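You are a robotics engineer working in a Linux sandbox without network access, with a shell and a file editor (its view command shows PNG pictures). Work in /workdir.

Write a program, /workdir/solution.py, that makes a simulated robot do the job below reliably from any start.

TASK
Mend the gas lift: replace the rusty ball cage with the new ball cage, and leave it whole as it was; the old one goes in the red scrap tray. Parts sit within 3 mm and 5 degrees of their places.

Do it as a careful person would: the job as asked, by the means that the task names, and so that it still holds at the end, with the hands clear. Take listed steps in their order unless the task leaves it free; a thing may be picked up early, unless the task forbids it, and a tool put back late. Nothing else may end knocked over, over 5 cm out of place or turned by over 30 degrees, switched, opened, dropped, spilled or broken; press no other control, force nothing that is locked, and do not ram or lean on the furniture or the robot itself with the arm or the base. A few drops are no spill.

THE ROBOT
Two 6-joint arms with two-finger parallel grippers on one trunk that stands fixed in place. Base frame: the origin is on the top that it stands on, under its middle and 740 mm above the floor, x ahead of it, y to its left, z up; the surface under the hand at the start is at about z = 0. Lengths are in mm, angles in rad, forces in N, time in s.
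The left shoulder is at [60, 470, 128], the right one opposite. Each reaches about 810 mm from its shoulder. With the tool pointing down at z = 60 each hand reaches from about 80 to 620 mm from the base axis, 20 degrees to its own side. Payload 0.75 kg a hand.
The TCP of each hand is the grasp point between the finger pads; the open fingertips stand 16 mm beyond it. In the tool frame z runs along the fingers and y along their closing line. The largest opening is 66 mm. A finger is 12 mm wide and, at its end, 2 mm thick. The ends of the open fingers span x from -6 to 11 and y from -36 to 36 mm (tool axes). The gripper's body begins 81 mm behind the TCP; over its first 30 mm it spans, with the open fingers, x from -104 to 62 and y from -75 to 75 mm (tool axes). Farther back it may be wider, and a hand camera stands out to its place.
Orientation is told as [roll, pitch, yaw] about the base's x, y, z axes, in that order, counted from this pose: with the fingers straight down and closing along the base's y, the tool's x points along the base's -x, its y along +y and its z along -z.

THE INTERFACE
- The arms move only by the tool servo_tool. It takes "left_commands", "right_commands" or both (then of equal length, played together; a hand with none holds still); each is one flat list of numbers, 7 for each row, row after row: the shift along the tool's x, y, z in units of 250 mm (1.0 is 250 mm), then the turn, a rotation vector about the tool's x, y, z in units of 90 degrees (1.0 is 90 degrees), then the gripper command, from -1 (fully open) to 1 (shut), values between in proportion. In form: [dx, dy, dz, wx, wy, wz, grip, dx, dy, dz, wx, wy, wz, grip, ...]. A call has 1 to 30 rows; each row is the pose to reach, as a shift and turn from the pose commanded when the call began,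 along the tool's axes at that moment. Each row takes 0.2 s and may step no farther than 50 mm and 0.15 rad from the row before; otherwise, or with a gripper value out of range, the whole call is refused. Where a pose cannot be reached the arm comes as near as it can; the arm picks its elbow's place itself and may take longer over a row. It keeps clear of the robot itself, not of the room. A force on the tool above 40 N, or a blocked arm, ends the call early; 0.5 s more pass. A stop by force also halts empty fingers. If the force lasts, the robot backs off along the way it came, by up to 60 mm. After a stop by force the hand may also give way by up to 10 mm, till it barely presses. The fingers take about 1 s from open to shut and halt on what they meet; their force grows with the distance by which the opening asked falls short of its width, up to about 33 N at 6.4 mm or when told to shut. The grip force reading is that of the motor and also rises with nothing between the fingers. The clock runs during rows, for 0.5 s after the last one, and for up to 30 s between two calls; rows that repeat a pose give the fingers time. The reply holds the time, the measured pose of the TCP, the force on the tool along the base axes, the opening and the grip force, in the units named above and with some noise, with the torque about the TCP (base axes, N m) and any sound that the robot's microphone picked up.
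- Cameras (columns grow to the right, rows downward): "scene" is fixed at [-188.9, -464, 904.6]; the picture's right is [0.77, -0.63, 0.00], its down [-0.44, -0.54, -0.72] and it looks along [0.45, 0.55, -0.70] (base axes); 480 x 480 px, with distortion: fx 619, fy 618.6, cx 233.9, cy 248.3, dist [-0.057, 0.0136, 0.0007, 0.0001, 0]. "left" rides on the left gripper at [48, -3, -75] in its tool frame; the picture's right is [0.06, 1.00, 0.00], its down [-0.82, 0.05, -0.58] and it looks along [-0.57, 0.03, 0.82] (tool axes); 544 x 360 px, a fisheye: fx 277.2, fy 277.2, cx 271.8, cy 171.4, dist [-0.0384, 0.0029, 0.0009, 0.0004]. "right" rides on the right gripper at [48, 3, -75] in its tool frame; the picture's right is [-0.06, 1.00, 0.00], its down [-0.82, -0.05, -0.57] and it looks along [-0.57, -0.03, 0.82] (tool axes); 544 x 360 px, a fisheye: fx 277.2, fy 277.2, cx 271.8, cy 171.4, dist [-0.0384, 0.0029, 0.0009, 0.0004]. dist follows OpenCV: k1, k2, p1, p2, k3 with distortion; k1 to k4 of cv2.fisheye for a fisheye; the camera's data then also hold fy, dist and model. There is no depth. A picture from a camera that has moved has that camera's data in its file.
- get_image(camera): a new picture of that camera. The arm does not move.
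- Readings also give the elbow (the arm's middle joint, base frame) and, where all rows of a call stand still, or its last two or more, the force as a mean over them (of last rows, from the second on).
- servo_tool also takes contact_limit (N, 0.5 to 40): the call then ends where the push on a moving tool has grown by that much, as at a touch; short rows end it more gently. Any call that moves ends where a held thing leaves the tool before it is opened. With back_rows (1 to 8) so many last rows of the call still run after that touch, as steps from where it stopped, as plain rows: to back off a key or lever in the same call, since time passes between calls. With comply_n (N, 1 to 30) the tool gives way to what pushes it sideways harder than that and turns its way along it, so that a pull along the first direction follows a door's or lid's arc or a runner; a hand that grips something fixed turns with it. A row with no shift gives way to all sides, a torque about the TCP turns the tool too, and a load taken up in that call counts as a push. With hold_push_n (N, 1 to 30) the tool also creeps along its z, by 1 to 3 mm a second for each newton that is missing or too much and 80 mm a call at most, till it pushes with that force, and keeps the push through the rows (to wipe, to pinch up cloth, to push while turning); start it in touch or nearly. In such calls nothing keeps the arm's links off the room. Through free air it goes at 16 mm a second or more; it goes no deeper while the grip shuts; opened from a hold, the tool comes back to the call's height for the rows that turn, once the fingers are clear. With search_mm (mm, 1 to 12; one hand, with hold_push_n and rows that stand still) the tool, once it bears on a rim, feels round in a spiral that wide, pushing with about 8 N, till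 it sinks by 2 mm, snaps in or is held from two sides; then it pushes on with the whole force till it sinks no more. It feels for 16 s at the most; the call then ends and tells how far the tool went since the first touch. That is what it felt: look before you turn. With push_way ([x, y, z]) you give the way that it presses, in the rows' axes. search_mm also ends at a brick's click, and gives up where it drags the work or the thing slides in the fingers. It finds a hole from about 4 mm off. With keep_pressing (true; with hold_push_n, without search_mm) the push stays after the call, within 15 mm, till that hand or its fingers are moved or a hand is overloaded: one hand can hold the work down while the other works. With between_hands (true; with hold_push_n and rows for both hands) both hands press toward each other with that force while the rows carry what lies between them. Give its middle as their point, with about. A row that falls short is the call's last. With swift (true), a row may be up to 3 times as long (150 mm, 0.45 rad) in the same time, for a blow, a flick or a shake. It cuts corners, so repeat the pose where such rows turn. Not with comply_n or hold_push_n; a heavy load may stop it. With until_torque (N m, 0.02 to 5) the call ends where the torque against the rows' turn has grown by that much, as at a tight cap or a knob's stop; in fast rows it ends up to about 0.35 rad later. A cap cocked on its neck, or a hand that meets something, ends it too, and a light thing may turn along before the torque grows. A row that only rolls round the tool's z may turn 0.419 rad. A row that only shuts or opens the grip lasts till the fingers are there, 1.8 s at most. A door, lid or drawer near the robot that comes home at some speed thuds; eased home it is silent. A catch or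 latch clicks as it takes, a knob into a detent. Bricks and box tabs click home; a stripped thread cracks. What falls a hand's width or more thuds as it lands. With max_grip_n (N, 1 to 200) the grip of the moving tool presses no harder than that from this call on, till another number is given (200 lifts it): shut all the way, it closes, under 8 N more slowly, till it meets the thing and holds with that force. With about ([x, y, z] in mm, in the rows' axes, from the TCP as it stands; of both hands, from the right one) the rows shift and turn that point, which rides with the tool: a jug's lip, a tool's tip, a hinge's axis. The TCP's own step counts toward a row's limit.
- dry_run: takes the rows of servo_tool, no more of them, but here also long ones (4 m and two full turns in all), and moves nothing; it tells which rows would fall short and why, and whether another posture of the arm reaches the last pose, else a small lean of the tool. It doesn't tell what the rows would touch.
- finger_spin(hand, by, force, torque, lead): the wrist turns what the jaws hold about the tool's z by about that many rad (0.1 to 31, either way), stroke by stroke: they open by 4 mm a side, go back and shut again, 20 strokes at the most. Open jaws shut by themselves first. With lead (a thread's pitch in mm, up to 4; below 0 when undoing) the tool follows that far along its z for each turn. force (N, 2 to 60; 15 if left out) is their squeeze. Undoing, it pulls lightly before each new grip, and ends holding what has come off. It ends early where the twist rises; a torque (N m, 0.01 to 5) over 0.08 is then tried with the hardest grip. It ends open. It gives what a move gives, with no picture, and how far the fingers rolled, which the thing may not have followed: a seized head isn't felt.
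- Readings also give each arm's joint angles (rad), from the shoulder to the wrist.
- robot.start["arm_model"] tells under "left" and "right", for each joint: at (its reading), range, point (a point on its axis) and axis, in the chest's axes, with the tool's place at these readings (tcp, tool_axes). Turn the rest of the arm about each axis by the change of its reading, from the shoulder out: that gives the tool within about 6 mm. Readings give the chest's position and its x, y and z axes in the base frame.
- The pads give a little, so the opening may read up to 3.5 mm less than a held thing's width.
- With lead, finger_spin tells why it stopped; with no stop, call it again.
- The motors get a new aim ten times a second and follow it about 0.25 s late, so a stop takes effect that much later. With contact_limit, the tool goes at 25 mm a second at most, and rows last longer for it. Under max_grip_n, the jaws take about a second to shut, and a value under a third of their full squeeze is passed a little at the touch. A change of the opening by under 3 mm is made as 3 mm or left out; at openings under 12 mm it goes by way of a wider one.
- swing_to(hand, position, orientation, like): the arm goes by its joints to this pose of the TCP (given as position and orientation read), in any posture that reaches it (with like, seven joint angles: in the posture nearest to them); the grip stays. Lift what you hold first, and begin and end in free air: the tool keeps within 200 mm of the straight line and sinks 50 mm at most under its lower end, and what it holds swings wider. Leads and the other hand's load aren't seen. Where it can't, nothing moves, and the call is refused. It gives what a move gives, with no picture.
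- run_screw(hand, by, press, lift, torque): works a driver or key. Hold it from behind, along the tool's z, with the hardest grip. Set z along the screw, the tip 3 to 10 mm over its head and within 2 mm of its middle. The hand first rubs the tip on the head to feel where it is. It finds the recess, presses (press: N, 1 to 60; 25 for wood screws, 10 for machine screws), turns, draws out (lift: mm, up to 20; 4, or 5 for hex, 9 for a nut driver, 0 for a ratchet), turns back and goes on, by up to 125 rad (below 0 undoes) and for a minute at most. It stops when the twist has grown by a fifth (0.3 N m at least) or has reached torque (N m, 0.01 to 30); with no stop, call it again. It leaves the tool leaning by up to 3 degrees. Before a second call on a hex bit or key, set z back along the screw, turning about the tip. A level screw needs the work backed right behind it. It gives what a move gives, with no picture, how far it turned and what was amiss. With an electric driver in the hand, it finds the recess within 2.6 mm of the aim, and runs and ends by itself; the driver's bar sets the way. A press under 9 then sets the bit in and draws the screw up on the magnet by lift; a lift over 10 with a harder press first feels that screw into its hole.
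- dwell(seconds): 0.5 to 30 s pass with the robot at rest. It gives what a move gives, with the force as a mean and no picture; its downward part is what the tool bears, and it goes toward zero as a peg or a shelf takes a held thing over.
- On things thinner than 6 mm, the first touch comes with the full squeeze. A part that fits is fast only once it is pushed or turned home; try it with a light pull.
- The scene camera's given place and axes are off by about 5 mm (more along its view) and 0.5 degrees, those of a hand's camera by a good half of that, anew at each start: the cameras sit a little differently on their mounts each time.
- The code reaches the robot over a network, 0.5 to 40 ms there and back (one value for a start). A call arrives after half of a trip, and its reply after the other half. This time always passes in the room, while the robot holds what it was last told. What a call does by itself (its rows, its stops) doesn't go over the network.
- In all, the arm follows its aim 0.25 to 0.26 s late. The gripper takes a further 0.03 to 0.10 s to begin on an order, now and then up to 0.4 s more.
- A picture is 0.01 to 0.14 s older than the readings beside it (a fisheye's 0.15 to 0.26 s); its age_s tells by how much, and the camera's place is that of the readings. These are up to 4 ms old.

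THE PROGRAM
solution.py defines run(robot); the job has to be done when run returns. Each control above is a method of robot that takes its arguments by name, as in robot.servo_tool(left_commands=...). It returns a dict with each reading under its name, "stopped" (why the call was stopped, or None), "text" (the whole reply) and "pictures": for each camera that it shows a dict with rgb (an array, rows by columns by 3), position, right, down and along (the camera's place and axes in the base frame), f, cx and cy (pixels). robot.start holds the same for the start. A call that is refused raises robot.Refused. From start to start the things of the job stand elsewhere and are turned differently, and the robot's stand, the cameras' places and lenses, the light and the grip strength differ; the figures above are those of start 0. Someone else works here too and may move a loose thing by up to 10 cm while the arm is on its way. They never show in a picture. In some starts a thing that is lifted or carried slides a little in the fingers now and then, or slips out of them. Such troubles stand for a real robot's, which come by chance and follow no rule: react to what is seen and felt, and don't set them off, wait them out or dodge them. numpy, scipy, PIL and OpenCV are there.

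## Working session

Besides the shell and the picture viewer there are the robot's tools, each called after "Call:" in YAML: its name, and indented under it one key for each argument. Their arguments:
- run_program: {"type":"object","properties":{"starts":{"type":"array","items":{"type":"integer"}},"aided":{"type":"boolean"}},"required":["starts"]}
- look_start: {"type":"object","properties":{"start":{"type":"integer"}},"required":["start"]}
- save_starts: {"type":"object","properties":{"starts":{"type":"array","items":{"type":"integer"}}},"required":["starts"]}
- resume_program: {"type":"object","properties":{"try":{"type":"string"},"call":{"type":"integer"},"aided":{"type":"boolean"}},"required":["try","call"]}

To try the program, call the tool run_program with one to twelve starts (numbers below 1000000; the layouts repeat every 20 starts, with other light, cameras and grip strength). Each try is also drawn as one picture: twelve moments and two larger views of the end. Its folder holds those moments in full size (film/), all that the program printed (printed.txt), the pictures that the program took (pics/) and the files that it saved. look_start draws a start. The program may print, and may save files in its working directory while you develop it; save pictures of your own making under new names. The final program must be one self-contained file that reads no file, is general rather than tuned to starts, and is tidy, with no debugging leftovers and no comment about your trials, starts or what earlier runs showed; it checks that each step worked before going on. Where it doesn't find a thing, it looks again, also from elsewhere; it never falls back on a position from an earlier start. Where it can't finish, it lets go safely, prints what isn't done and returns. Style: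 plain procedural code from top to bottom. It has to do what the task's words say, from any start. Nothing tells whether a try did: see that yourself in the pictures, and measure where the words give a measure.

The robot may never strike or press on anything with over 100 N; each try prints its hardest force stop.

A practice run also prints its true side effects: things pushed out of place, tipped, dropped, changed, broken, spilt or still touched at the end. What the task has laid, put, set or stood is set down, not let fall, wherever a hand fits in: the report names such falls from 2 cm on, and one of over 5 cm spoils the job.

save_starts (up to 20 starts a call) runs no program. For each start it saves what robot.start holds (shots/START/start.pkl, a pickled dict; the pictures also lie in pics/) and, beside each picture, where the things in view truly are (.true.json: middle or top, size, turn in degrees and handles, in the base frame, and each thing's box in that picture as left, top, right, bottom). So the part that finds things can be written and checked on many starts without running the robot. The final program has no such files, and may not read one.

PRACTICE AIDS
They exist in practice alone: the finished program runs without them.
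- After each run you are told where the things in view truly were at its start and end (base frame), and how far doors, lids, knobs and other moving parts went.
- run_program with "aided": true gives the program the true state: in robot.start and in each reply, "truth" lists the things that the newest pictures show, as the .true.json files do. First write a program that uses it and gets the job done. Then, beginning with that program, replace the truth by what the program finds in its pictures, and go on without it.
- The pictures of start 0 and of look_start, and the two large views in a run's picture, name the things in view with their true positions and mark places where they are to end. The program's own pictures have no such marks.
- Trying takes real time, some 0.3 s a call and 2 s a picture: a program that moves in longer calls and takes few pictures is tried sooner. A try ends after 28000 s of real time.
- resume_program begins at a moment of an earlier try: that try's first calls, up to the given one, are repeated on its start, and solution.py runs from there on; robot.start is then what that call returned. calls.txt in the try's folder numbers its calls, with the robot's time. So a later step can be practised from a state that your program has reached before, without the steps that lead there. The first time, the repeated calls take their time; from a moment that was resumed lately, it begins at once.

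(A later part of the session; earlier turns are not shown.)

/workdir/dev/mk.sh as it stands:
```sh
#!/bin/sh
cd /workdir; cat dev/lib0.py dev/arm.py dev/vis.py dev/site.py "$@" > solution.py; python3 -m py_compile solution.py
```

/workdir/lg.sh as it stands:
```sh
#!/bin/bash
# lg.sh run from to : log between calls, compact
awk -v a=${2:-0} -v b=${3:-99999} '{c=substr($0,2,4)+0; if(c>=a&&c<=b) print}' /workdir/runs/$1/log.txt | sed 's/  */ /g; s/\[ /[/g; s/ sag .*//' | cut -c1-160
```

```bash
cd /workdir; cp /tmp/t21.py dev/drops.py; python3 dev/drops.py 042; for s in 0 14 16; do echo "# $s"; ./lg.sh 042_start$s | grep -E "DROP|TOPPLE|identify cap \[|travel False|GRASPED|STOPPED|=====" | tail -22 | cut -c1-110; done
```

```text
0 cap call   27 p 5 ([287.0, -568.0, 18.0], 0) SSG
0 cap call   73 p 10 ([323.0, -504.0, 18.0], 0) SSG
0 cap call  158 p 16 ([323.0, -412.0, 27.0], 90) L.L.L.L...SS...L.L.L..SX
4 cap call   26 p 5 ([337.0, -588.0, 18.0], 0) ...S..........X
7 cap call   27 p 5 ([302.0, -633.0, 18.0], 180) .....S......L..X
12 cap call   26 p 5 ([337.0, -399.0, 18.0], 0) SSG
12 cap call   74 p 10 ([41.0, 286.0, 27.0], 90) ..LL..S....SX
13 cap call   26 p 5 ([392.0, -428.0, 18.0], 0) SSG
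13 cap call   71 p 10 ([433.0, -621.0, 18.0], 180) ..S..S..S.SSX
14 cap call   27 p 5 None SSTG
14 cap call   80 p 7 ([383.0, -383.0, 26.0], 90) ..L......LLT.L..LLT.L.L..SX
15 cap call   28 p 5 ([336.0, -573.0, 18.0], 0) .....S..S.....X
16 cap call   26 p 5 ([318.0, -412.0, 18.0], 180) SSTG
16 cap call   80 p 7 ([353.0, -388.0, 26.0], 90) .L.L....S..L..L.L.L...X
# 0
[41 53.2] GRASPED cap w 53.3 tip-foot [-0.2 -0.0 12.2]
[56 72.5] ===== cap put_on real 81
[59 75.0] identify cap [308.7 -469.9 -0.3] [0.0 0.0 1.0]
[62 79.4] identify cap [309.8 -470.4 0.1] [0.0 0.0 1.0]
[70 88.5] GRASPED cap w 52.9 tip-foot [-0.2 -0.7 12.2]
[73 90.2] PRINT DROP at [306.0 -469.0 226.0]
[76 97.6] identify cap [328.2 -505.4 0.1] [0.0 0.0 1.0]
[79 102.2] identify cap [328.3 -505.4 0.1] [0.0 0.0 1.0]
[89 112.8] GRASPED cap w 52.9 tip-foot [0.2 -0.3 11.5]
[134 156.2] ===== cap park real 171
[154 173.8] GRASPED cap w 52.9 tip-foot [-0.0 0.0 11.9]
[158 175.8] PRINT DROP at [299.0 -354.0 308.0]
[161 185.2] identify cap [339.6 -426.1 24.2] [-0.7 0.7 0.0]
[166 193.4] identify cap [339.0 -427.2 24.2] [-0.7 0.8 0.0]
[171 201.6] identify cap [339.5 -426.9 23.0] [-0.7 0.7 0.0]
[176 211.0] identify cap [339.6 -425.9 27.2] [-0.7 0.7 0.0]
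[185 229.7] identify cap [278.8 521.0 39.1] [-0.0 -0.0 -1.0]
[188 235.3] identify cap [414.2 284.4 1.4] [0.0 0.0 1.0]
[197 252.7] identify cap [339.3 -426.4 22.8] [-0.7 0.7 0.0]
[202 263.3] identify cap [339.0 -426.2 23.6] [-0.6 0.8 0.0]
[207 273.7] identify cap [340.1 -425.2 26.4] [-0.7 0.7 0.0]
[214 286.9] identify cap [418.4 285.8 6.4] [0.0 0.0 1.0]
# 14
[4 5.7] ===== cap park real 7
[23 25.3] GRASPED cap w 52.7 tip-foot [-0.0 -0.1 11.2]
[27 27.2] PRINT DROP at [315.0 -474.0 301.0]
[30 36.4] identify cap [321.3 -435.5 37.4] [-0.0 -0.0 -1.0]
[33 40.4] identify cap [320.3 -435.3 37.3] [-0.0 -0.0 -1.0]
[33 40.4] TOPPLE over
[43 51.0] GRASPED cap w 52.4 tip-foot [-1.4 -0.2 11.3]
[87 109.9] identify cap [368.2 -387.9 24.7] [1.0 0.3 0.0]
[102 139.7] identify cap [363.8 -387.0 25.8] [1.0 0.3 0.0]
[105 147.9] identify cap [368.7 -387.0 27.5] [1.0 0.3 0.0]
[105 147.9] TOPPLE
[116 168.4] identify cap [321.7 -394.8 27.3] [1.0 0.2 0.0]
[123 186.7] identify cap [321.4 -397.9 24.4] [1.0 0.2 0.0]
[126 194.2] identify cap [324.5 -396.9 27.2] [1.0 0.2 0.0]
[126 194.2] TOPPLE
[137 214.6] identify cap [282.6 -407.1 24.3] [1.0 0.2 0.0]
[142 225.1] identify cap [284.2 -406.3 26.0] [1.0 0.2 0.0]
[149 238.3] identify cap [426.5 306.7 -5.9] [0.0 0.0 1.0]
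# 16
[4 5.9] ===== cap park real 5
[22 24.3] GRASPED cap w 51.0 tip-foot [-0.1 -0.6 11.6]
[26 26.3] PRINT DROP at [311.0 -472.0 275.0]
[29 36.1] identify cap [320.0 -409.8 36.8] [-0.0 -0.0 -1.0]
[32 40.6] identify cap [320.9 -409.5 36.9] [-0.0 -0.0 -1.0]
[32 40.6] TOPPLE over
[40 49.7] GRASPED cap w 52.4 tip-foot [-0.2 0.9 12.4]
[85 108.1] identify cap [344.2 -400.7 26.1] [0.5 0.8 0.0]
[90 117.5] identify cap [343.0 -399.7 27.0] [0.6 0.8 0.0]
[101 142.9] identify cap [476.2 293.2 3.3] [0.0 0.0 1.0]
[108 156.5] identify cap [362.9 -371.5 27.6] [-0.5 -0.8 0.0]
[115 171.4] identify cap [342.4 -400.8 26.6] [0.6 0.8 0.0]
[120 183.3] identify cap [344.5 -400.2 25.8] [0.5 0.8 0.0]
[125 193.3] identify cap [344.4 -397.7 26.0] [0.5 0.8 0.0]
```

```bash
cd /workdir && ls && wc -l src/*.py && cat mk.sh
```

```text
__pycache__
dev
lg.sh
mk.sh
pics
runs
shots
solution.py
src
src_v1
src_v2
src_v3
src_v4
src_v5
src_v6
src_v7
src_v8
start0
v
  247 src/a_base.py
  179 src/b_vision.py
  135 src/c_find.py
  184 src/d_move.py
   88 src/dev.py
  526 src/e_job.py
 1359 total
#!/bin/bash
# mk.sh [resume tuple] [experiment.py] -> dev build ; mk.sh final -> clean build
cd /workdir
cat src/a_base.py src/b_vision.py src/c_find.py src/d_move.py src/e_job.py > solution.py
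if [ "$1" != final ]; then cat src/dev.py >> solution.py; echo "RESUME = ${1:-None}" >> solution.py; [ -n "$2" ] && cat $2 >> solution.py; fi
python3 -c "import ast;ast.parse(open('solution.py').read())"; wc -l solution.py
```

```bash
cd /workdir && cat src/a_base.py src/b_vision.py
```

```text
"""Replaces the rusty ball cage of the gas lift with the new one, using the right arm and its camera.

Lengths are in mm, in the base frame. A part's foot is the middle of its underside."""
from itertools import islice
from types import SimpleNamespace

import cv2
import numpy as np
from scipy.spatial.transform import Rotation

UP = np.array([0., 0., 1.])

# The arm: its girth, its six moving joints, how far friction lets each trail its aim, how far each gives to the arm's
# weight per mm of lever, and how far each may be misread.
ELBOW_RADIUS, LINK_RADIUS = 58., 35.
JOINTS = [0, 1, 3, 4, 5, 6]
FINE_JOINTS = [0, 2, 4]
PLAY = np.array([3., 17.5, 7., 5., 4.5, 4.]) / 1000
GIVE, BALANCED_LEVER = np.array([0, 7.5e-5, 1.7e-5, 0, 0, 0]), 220
FRICTION = 6.
MISREADING = np.radians([1.5, .5, .8, 3.5, 1.3, 3.])
DRIFT = np.radians([.25, .25, .3, .4, .4, .4])

# The hand, in tool axes: the middle of the fingertips, a finger's outline and edges, and balls that cover the hand.
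HOME_AXES = np.diag([-1., 1., -1.])
FULL_OPENING = 66.
TIP = np.array([2.5, 0., 16.])
FINGER_OUTLINE = np.array([[8.5, -.8, 16], [8.5, 3, 16], [17, 24, -28], [26, 8, -34], [26, 40, -40], [0, 90, -70],
                           [-30, 60, -70], [-33, 6, -65], [-3, -.8, 16]])
FINGER_EDGES = np.array([[[6.7, 0, 16], [-1.7, 0, 16]], [[-2.4, 0, 15], [-19.4, 4.75, -30]],
                         [[7.4, 1.85, 16], [13.4, 16.7, -16]]])
BODY_BALLS = np.array([[x, y, -101, 20] for x in np.linspace(-88, 46, 5) for y in np.linspace(-59, 59, 5)])
FINGER_BALLS = [(0, 6, 12), (22, 6, 14), (40, -25, 22), (45, -60, 25)]
CAMERA_BALLS = [[48, 0, -75, 25]]

# The bench: the robot's trunk (x, y, radius, top), the TCP's height for crossing, and poses to look from (distance and
# azimuth from the shoulder, dip). Counted from the lift: the walls behind it and to its right, and the leaflet's corner.
TRUNK = [[0, 0, 55, 45], [0, 0, 30, 2000]]
CRUISE = 292.
LOOKOUTS = [(435, 58, 90), (430, 38, 90), (340, 70, 60), (400, 78, 90), (330, 58, 90), (330, 30, 90), (330, 80, 105),
            (300, 50, 105), (260, 25, 105), (220, 5, 105), (400, 8, 90), (330, 30, 60)]
BACK_WALL, SIDE_WALL = 363, -490
LEAFLET, LEAFLET_FACING = np.array([171, 7, 0]), np.array([-.89, 0, .46])
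TRAY_FLOOR, PEG_SEAT = 4, 19
TRAY_RED = np.array([.61, .205, .185]), .125

# The lift: its plate, and the profiles (radius, height) of its clamp and of what stays on it.
PLATE = np.array([[56, 60.6, 8], [-56, 60.6, 8], [-56, -60.6, 8], [56, -60.6, 8]])
CLAMP = [(36, 9), (36, 60)]
ROD_TOP = 249.5
ROD = [(4, 216), (4, ROD_TOP - 1), (3, ROD_TOP)]
CORE = [[(14, 60), (14, 148)], [(5, 150), (5, 196)], [(11, 200), (11, 212)], [(13, 212), (13, 216)], ROD]

# The loose parts: heights of foot and top on the lift, diameter, profile inside the bevels, radius of the hole, height
# of the fingertips' hold, and tint. The grey ones are told apart by their brightness against the table's.
GREY = (.32, .33, .35)
PARTS = {
    'cap': (225, 260, 54, [(27, 0), (27, 27.7), (23.1, 35)], 0, 12, GREY),
    'clip': (238, 248, 22, [(10.4, .4), (10.4, 9.6)], 4.3, 2, (.505, .39, .105)),
    'brass washer': (233, 237, 28, [(13.8, .2), (13.8, 3.8)], 4.6, .3, (.445, .38, .175)),
    'column': (73, 233, 50, [(25, 0), (25, 115), (23.1, 159.5)], 4.6, 105, GREY),
    'fibre washer': (226, 229.5, 24, [(11.9, .1), (11.9, 3.4)], 4.6, 1.6, (.565, .23, .205)),
    'race': (222, 226, 26, [(12.8, .2), (12.8, 3.8)], 4.6, .4, GREY),
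    'rusty cage': (216, 222, 24, [(11.6, .7), (11.6, 5.3)], 4.6, 2, (.47, .305, .225)),
    'new cage': (216, 222, 24, [(11.6, .7), (11.6, 5.3)], 4.6, 2, GREY),
}
SHADES = {'new cage': (1.4, 4), 'race': (0, 1.4), 'cap': (.9, 3), 'upturned cap': (0, 1), 'column': (0, .95)}
COVERING = ['cap', 'clip', 'brass washer', 'column', 'fibre washer', 'race']
IN_THE_WAY = {'column': 100, 'cap': 62}
PUSH_FITS = ('clip', 'cap')

# Where the column has little room: its foot's height before and after, and the height of the point to keep on the axis.
COLUMN_NARROWS = [(241, 220, 0), (161, 143, 0), (102, 66, 105)]


class Trouble(Exception):
    """The job cannot go on."""


class Missed(Exception):
    """A part is not where, or not held as, it should be; the step is worth another try."""


class Slipped(Missed):
    """The held part has left the fingers."""


# ---------------------------------------------------------------- geometry

def unit(v):
    return np.asarray(v, float) / np.linalg.norm(v)


def turn(vector):
    return cv2.Rodrigues(np.asarray(vector, float))[0]


def turn_of(R):
    return Rotation.from_matrix(R).as_rotvec()


def at_height(p, z):
    return np.array([p[0], p[1], z], float)


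def level(azimuth):
    return np.array([np.cos(np.radians(azimuth)), np.sin(np.radians(azimuth)), 0.])


def azimuth_of(v):
    return np.degrees(np.arctan2(v[1], v[0]))


def tool_axes(azimuth, dip=90.):
    """The fingers point toward the azimuth and dip below level (degrees); they close on a level line."""
    z = level(azimuth) * np.cos(np.radians(dip)) - UP * np.sin(np.radians(dip))
    y = level(azimuth + 90)
    return np.column_stack([np.cross(y, z), y, z])


# ---------------------------------------------------------------- the arm

def make_arm(robot, hand):
    model, chest = robot.start['arm_model'][hand], np.array(robot.start['chest position'], float)
    arm = SimpleNamespace(
        robot=robot, hand=hand, zero=np.array(model['at'])[JOINTS], limits=np.array(model['range'])[JOINTS],
        points=np.array(model['point'])[JOINTS] + chest, axes=[unit(model['axis'][j]) for j in JOINTS],
        tcp=np.array(model['tcp']) + chest, tool=Rotation.from_matrix(np.array(model['tool_axes']).T).as_matrix(),
        offset=np.zeros(6), sag=np.zeros(6), way=np.zeros(6), grip=-1., held=None, snapped=False)
    take_reading(arm, robot.start)
    arm.motor, arm.home = arm.q, (arm.p, arm.R)
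    camera = robot.start['pictures'][hand]
    arm.eye = arm.R.T @ (camera['position'] - arm.p)
    arm.lens = turn(turn_of(arm.R.T @ np.column_stack([camera['right'], camera['down'], camera['along']])))
    return arm


def forward(arm, q):
    """Place and axes of the TCP, the Jacobian, and the joints' places."""
    R, shift, points, axes = np.eye(3), np.zeros(3), [], []
    for point, axis, angle in zip(arm.points, arm.axes, q - arm.zero):
        points.append(R @ point + shift)
        axes.append(R @ axis)
        Q = turn(axis * angle)
        shift, R = shift + R @ (point - Q @ point), R @ Q
    p, points, axes = R @ arm.tcp + shift, np.array(points), np.array(axes)
    return p, R @ arm.tool, np.vstack([np.cross(axes, p - points).T, axes.T]), points


def inverse(arm, p, R, q):
    """Motor angles that truly put the TCP there, or None."""
    weight = np.array([1, 1, 1, 200, 200, 200.])
    for _ in range(40):
        p1, R1, J, _ = forward(arm, q + arm.offset)
        miss, J = np.r_[p - p1, turn_of(R @ R1.T)] * weight, J * weight[:, None]
        if np.abs(miss).max() < .02:
            return q
        change = np.linalg.solve(J.T @ J + 25 * np.eye(6), J.T @ miss)
        q = np.clip(q + change * min(1, .3 / np.abs(change).max()), arm.limits[:, 0] + .05, arm.limits[:, 1] - .05)
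    return None


def take_reading(arm, reply):
    """Fuses the read pose and joint angles into one set of motor angles."""
    def read(name):
        return np.array(reply[f'{arm.hand}_{name}'], float)
    q = read('joint angles')[JOINTS]
    p, R, J, _ = forward(arm, q)
    read_axes = Rotation.from_euler('xyz', read('orientation')).as_matrix() @ HOME_AXES
    weight = 1 / np.array([.08, .08, .08, .002, .002, .002])
    miss, J = np.r_[read('position') - p, turn_of(read_axes @ R.T)] * weight, J * weight[:, None]
    arm.q = q + np.linalg.solve(J.T @ J + np.eye(6) / .0012 ** 2, J.T @ miss)
    arm.reply, arm.force, arm.width = reply, read('ft_force'), float(read('gripper_width'))
    arm.snapped |= 'snap' in reply['text']
    set_offset(arm, arm.offset)


def set_offset(arm, offset):
    """The offset is what the true joint angles have beyond the read ones."""
    arm.offset = offset
    arm.p, arm.R, arm.J, _ = forward(arm, arm.q + offset)


def drive(arm, aims):
    """Plays motor aims as rows, with rows put in between long steps. Tells whether they all ran."""
    rows = []
    for start, end in zip([arm.motor] + aims, aims):
        (p0, R0), (p1, R1) = forward(arm, start)[:2], forward(arm, end)[:2]
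        count = 1 + int(max(np.linalg.norm(p1 - p0) / 45, np.linalg.norm(turn_of(R0.T @ R1)) / .135))
        rows += [start + (end - start) * k / count for k in range(1, count + 1)]
    for first in range(0, len(rows), 30):
        (p0, R0), numbers = forward(arm, arm.motor)[:2], []
        for arm.motor in rows[first:first + 30]:
            p, R = forward(arm, arm.motor)[:2]
            numbers += [*(R0.T @ (p - p0) / 250), *(turn_of(R0.T @ R) / (np.pi / 2)), arm.grip]
        take_reading(arm, arm.robot.servo_tool(**{f'{arm.hand}_commands': [float(x) for x in numbers]}))
        if arm.reply['stopped'] or 'approached as far' in arm.reply['text']:
            arm.motor, arm.way = arm.q, np.zeros(6)
            return False
    return True


def centred(arm, q):
    """The motor aims that leave each joint at these angles in the middle of its play."""
    return q + arm.sag + GIVE * (forward(arm, q)[2][2] + BALANCED_LEVER)


def follow(arm, path):
    """Moves along motor angles, leading each joint by its play, and learns how the joints sag."""
    start = arm.q
    ways = np.clip(np.diff([start] + path, axis=0) / .0005, -1, 1)
    aims = [centred(arm, q) + PLAY * way for q, way in zip(path, ways)]
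    taut = ways[-1] * np.isin(range(6), FINE_JOINTS)
    if not drive(arm, [centred(arm, start) + .8 * PLAY * ways[0], *aims, aims[-1], centred(arm, path[-1]) + PLAY * taut]):
        return False
    arm.way = taut
    arm.sag = np.clip(arm.sag + np.where((arm.q - start) * ways[-1] > .01, .4, .15) * (path[-1] - arm.q), -.04, .04)
    return True


def nudge(arm, point, shift):
    """Shifts a point of the tool a little, by the three joints with the least play."""
    J = (arm.J[:3] + np.cross(arm.J[3:].T, arm.R @ point).T)[:, FINE_JOINTS]
    angles = np.zeros(6)
    angles[FINE_JOINTS] = np.linalg.lstsq(J, shift, rcond=.12)[0]
    angles[FINE_JOINTS] *= np.abs(angles[FINE_JOINTS]) * np.linalg.norm(J, axis=0) > .1
    way = np.where(angles == 0, arm.way, np.sign(angles))
    aim, arm.way = arm.motor + angles + .8 * PLAY * (way - arm.way), way
    return drive(arm, [aim])


def set_grip(arm, opening):
    arm.grip = 1 - 2 * min(opening, FULL_OPENING) / FULL_OPENING
    drive(arm, [arm.motor] * 2)


def place_of(arm, point):
    return arm.p + arm.R @ point


def bearing(arm, p):
    """The azimuth of a place as seen from the shoulder."""
    return azimuth_of(p - arm.points[0])


def around_shoulder(arm, distance, azimuth, z):
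    return at_height(arm.points[0] + distance * level(azimuth), z)


# ---------------------------------------------------------------- shapes

def circle(centre, axis, radius, count=48):
    u = unit(np.cross(axis, [.3, 1., .1]))
    v, angle = np.cross(axis, u), np.arange(count)[:, None] * 2 * np.pi / count
    return centre + radius * (np.cos(angle) * u + np.sin(angle) * v), np.cos(angle) * v - np.sin(angle) * u


def segment(p, q, count=12):
    return p + (q - p) * ((np.arange(count) + .5) / count)[:, None], np.tile(unit(q - p), (count, 1))


def join(lines):
    return tuple(np.concatenate(x) for x in zip(*lines))


def outline(eye, solids):
    """Points and tangents on the rims and flanks of round solids, each given by its foot, axis and profile."""
    lines = []
    for foot, axis, profile in solids:
        out = eye - foot - axis * ((eye - foot) @ axis)
        near = min(profile[0][0] / np.linalg.norm(out), .999)
        long = np.r_[False, np.diff(profile, axis=0)[:, 1] > 15, False]
        for k, (radius, z) in enumerate(profile):
            if not (long[k] and long[k + 1]):
                lines.append(circle(foot + z * axis, axis, radius))
            for side in (1, -1) * int(long[k]):
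                way = near * unit(out) + side * np.sqrt(1 - near ** 2) * np.cross(axis, unit(out))
                lower_radius, lower = profile[k - 1]
                lines.append(segment(foot + (lower + 2) * axis + lower_radius * way, foot + (z - 2) * axis + radius * way,
                                     int(8 + (z - lower) / 6)))
    return join(lines)


def hidden(X, eye, solids):
    """Which points lie behind one of the solids."""
    behind = np.zeros(len(X), bool)
    for foot, axis, profile in solids:
        start_z, ray_z = (eye - foot) @ axis, (X - eye) @ axis + 1e-9
        start, ray = eye - foot - start_z * axis, X - eye - ray_z[:, None] * axis
        a, b = (ray * ray).sum(1) + 1e-9, ray @ start
        for (lower_radius, lower), (radius, z) in zip(profile, profile[1:]):
            root = np.sqrt(np.maximum(b * b - a * (start @ start - (min(lower_radius, radius) - .15) ** 2), 0))
            ends = np.sort([(lower + .1 - start_z) / ray_z, (z - .1 - start_z) / ray_z], axis=0)
            behind |= np.maximum((-b - root) / a, ends[0]).clip(0) < np.minimum((root - b) / a, ends[1]).clip(None, 1)
    return behind


# ---------------------------------------------------------------- pictures

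def make_picture(data):
    rgb = cv2.GaussianBlur(data['rgb'].astype(np.float32), (0, 0), .6)
    return SimpleNamespace(rgb=rgb, data=data, mask=np.zeros(rgb.shape[:2], np.uint8), eye=np.array(data['position']),
                           axes=np.column_stack([data['right'], data['down'], data['along']]))


def project(pic, X):
    """Pixels of points given in the camera's axes."""
    c, k, off_axis = pic.data, pic.data['dist'], np.hypot(X[..., 0], X[..., 1]) + 1e-9
    angle = np.arctan2(off_axis, X[..., 2])
    if c['model'] == 'fisheye':
        size = angle * np.polyval([k[3], k[2], k[1], k[0], 1], angle ** 2)
    else:
        slope = np.tan(np.minimum(angle, 1.))
        size = slope * np.polyval([k[4], k[1], k[0], 1], slope ** 2)
    return X[..., :2] * (size / off_axis)[..., None] * [c['f'], c['fy']] + [c['cx'], c['cy']]


def pixels(pic, X):
    return project(pic, (X - pic.eye) @ pic.axes)


def sample(image, px):
    return cv2.remap(image, px.astype(np.float32), None, cv2.INTER_LINEAR, borderMode=cv2.BORDER_REPLICATE)


def colours_along(pic, line):
    return sample(pic.rgb, pixels(pic, line[0])[None])[0]


def in_view(pic, px):
    size = np.array(pic.mask.shape[::-1])
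    cell = np.clip(px, 0, size - 1).astype(int)
    return ((px > 2) & (px < size - 3)).all(-1) & (pic.mask[cell[..., 1], cell[..., 0]] == 0)


def look(arm):
    """A picture of the hand's camera, with the fingers masked."""
    pic = make_picture(arm.robot.get_image(camera=arm.hand)['pictures'][arm.hand])
    for side in (-1, 1):
        corners = (FINGER_OUTLINE + [0, arm.width / 2, 0]) * [1, side, 1]
        rim = join([segment(p, q) for p, q in zip(corners, np.roll(corners, -1, 0))])[0]
        cv2.fillPoly(pic.mask, [np.round(project(pic, (rim - arm.eye) @ arm.lens)).astype(np.int32)], 1)
    pic.eye, pic.axes = arm.p + arm.R @ arm.eye, arm.R @ arm.lens
    return pic


def image_lines(pic, X, T):
    """Pixels and normals of edge points given in the camera's axes."""
    px = project(pic, X)
    along = project(pic, X + .05 * T) - px
    return px, along[:, ::-1] * [1, -1] / (np.linalg.norm(along, axis=1)[:, None] + 1e-12)


def nearest_edges(pic, px, normal, reach):
    """Distance along each normal to the likeliest edge, and that edge's contrast."""
    steps = np.arange(-reach - .5, reach + .6, .5)
    at, along = px[:, None] + normal[:, None] * steps[:, None], (normal[:, ::-1] * [1, -1])[:, None]
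    profile = sum(sample(pic.rgb, at + k * along) for k in (-1, 0, 1)) / 3
    slope = np.linalg.norm(profile[:, 2:] - profile[:, :-2], axis=2)
    peak = (slope[:, 1:-1] >= slope[:, :-2]) & (slope[:, 1:-1] > slope[:, 2:])
    best = (peak * np.sqrt(slope[:, 1:-1]) * np.exp(-(steps[2:-2] / reach) ** 2)).argmax(1)
    before, top, after = (slope[np.arange(len(px)), best + k] for k in range(3))
    shift = .25 * np.clip((before - after) / (before - 2 * top + after - 1e-6), -1, 1)
    return steps[best + 2] + shift, top * peak.any(1)


def fit_edges(pic, model, mean, spread, start=None, reaches=(6, 4, 3, 2, 2)):
    """Fits a model, which gives points, tangents and which of them show, to the picture's edges.

    The prior is mean + spread @ unit noise. Gives the values, the share of points on an edge, and the new spread."""
    u = np.zeros(len(mean)) if start is None else np.linalg.solve(spread, start - mean)
    for reach in reaches:
        x = mean + spread @ u
        X, T, shown = model(x, True)
        px, normal = image_lines(pic, X, T)
        shown = shown & in_view(pic, px)
        if shown.sum() < 12:
            return mean, 0., spread
        px, normal = px[shown], normal[shown]
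        distance, contrast = nearest_edges(pic, px, normal, reach)
        J = np.column_stack([((project(pic, model(x + e, False)[0][shown]) - px) * normal).sum(1) * 100
                             for e in spread.T / 100])
        miss = distance
        for width in (1, .6, .35, .25):
            weight = np.clip((contrast - 2) / 8, 0, 1) / (1 + (miss / (width * reach)) ** 2) ** 2
            information = J.T @ (J * weight[:, None]) + np.eye(len(u))
            change = np.linalg.solve(information, J.T @ (weight * distance) - u)
            miss = distance - J @ change
        u = u + change
    share = np.mean((np.abs(miss) < .8) & (contrast > 4))
    return mean + spread @ u, share, spread @ np.linalg.cholesky(np.linalg.inv(information))


def edge_field(rgb, valid):
    """Each pixel's edge direction as a doubled angle, about 1 long on clear edges."""
    rgb = cv2.GaussianBlur(rgb, (0, 0), .8)
    gx, gy = cv2.Sobel(rgb, -1, 1, 0) / 8, cv2.Sobel(rgb, -1, 0, 1) / 8
    field = np.dstack([(gx * gx - gy * gy).sum(2), 2 * (gx * gy).sum(2)])
    return field * (valid / (np.linalg.norm(field, axis=2) + 12))[..., None].astype(np.float32)


def best_shift(field, px, normal, reach):
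    """The shift in the picture that lays these points best on its edges, and how well."""
    steps = np.arange(-reach, reach + 1, 1.5)
    shifts = np.stack(np.meshgrid(steps, steps), -1).reshape(-1, 2)
    found = cv2.remap(field, (px + shifts[:, None]).astype(np.float32), None, cv2.INTER_LINEAR)
    match = found[..., 0] * (normal[:, 0] ** 2 - normal[:, 1] ** 2) + found[..., 1] * 2 * normal[:, 0] * normal[:, 1]
    score = (match * np.abs(match)).mean(1)
    return shifts[score.argmax()], score.max()


def top_view(pic, centre, reach, cell):
    """The level plane through the centre as seen from above: colours, what shows, and each cell's place."""
    steps = np.arange(-reach, reach + cell / 2, cell)
    X = centre + np.stack(np.broadcast_arrays(steps, steps[:, None], 0), -1)
    px = pixels(pic, X)
    return sample(pic.rgb, px), in_view(pic, px), X


def patches(mask):
    return cv2.findContours(mask, cv2.RETR_LIST, cv2.CHAIN_APPROX_SIMPLE)[0]


def tint(rgb):
    """Colour without brightness."""
    return (rgb + 3.) / (np.sum(rgb + 3., axis=-1, keepdims=True))
```

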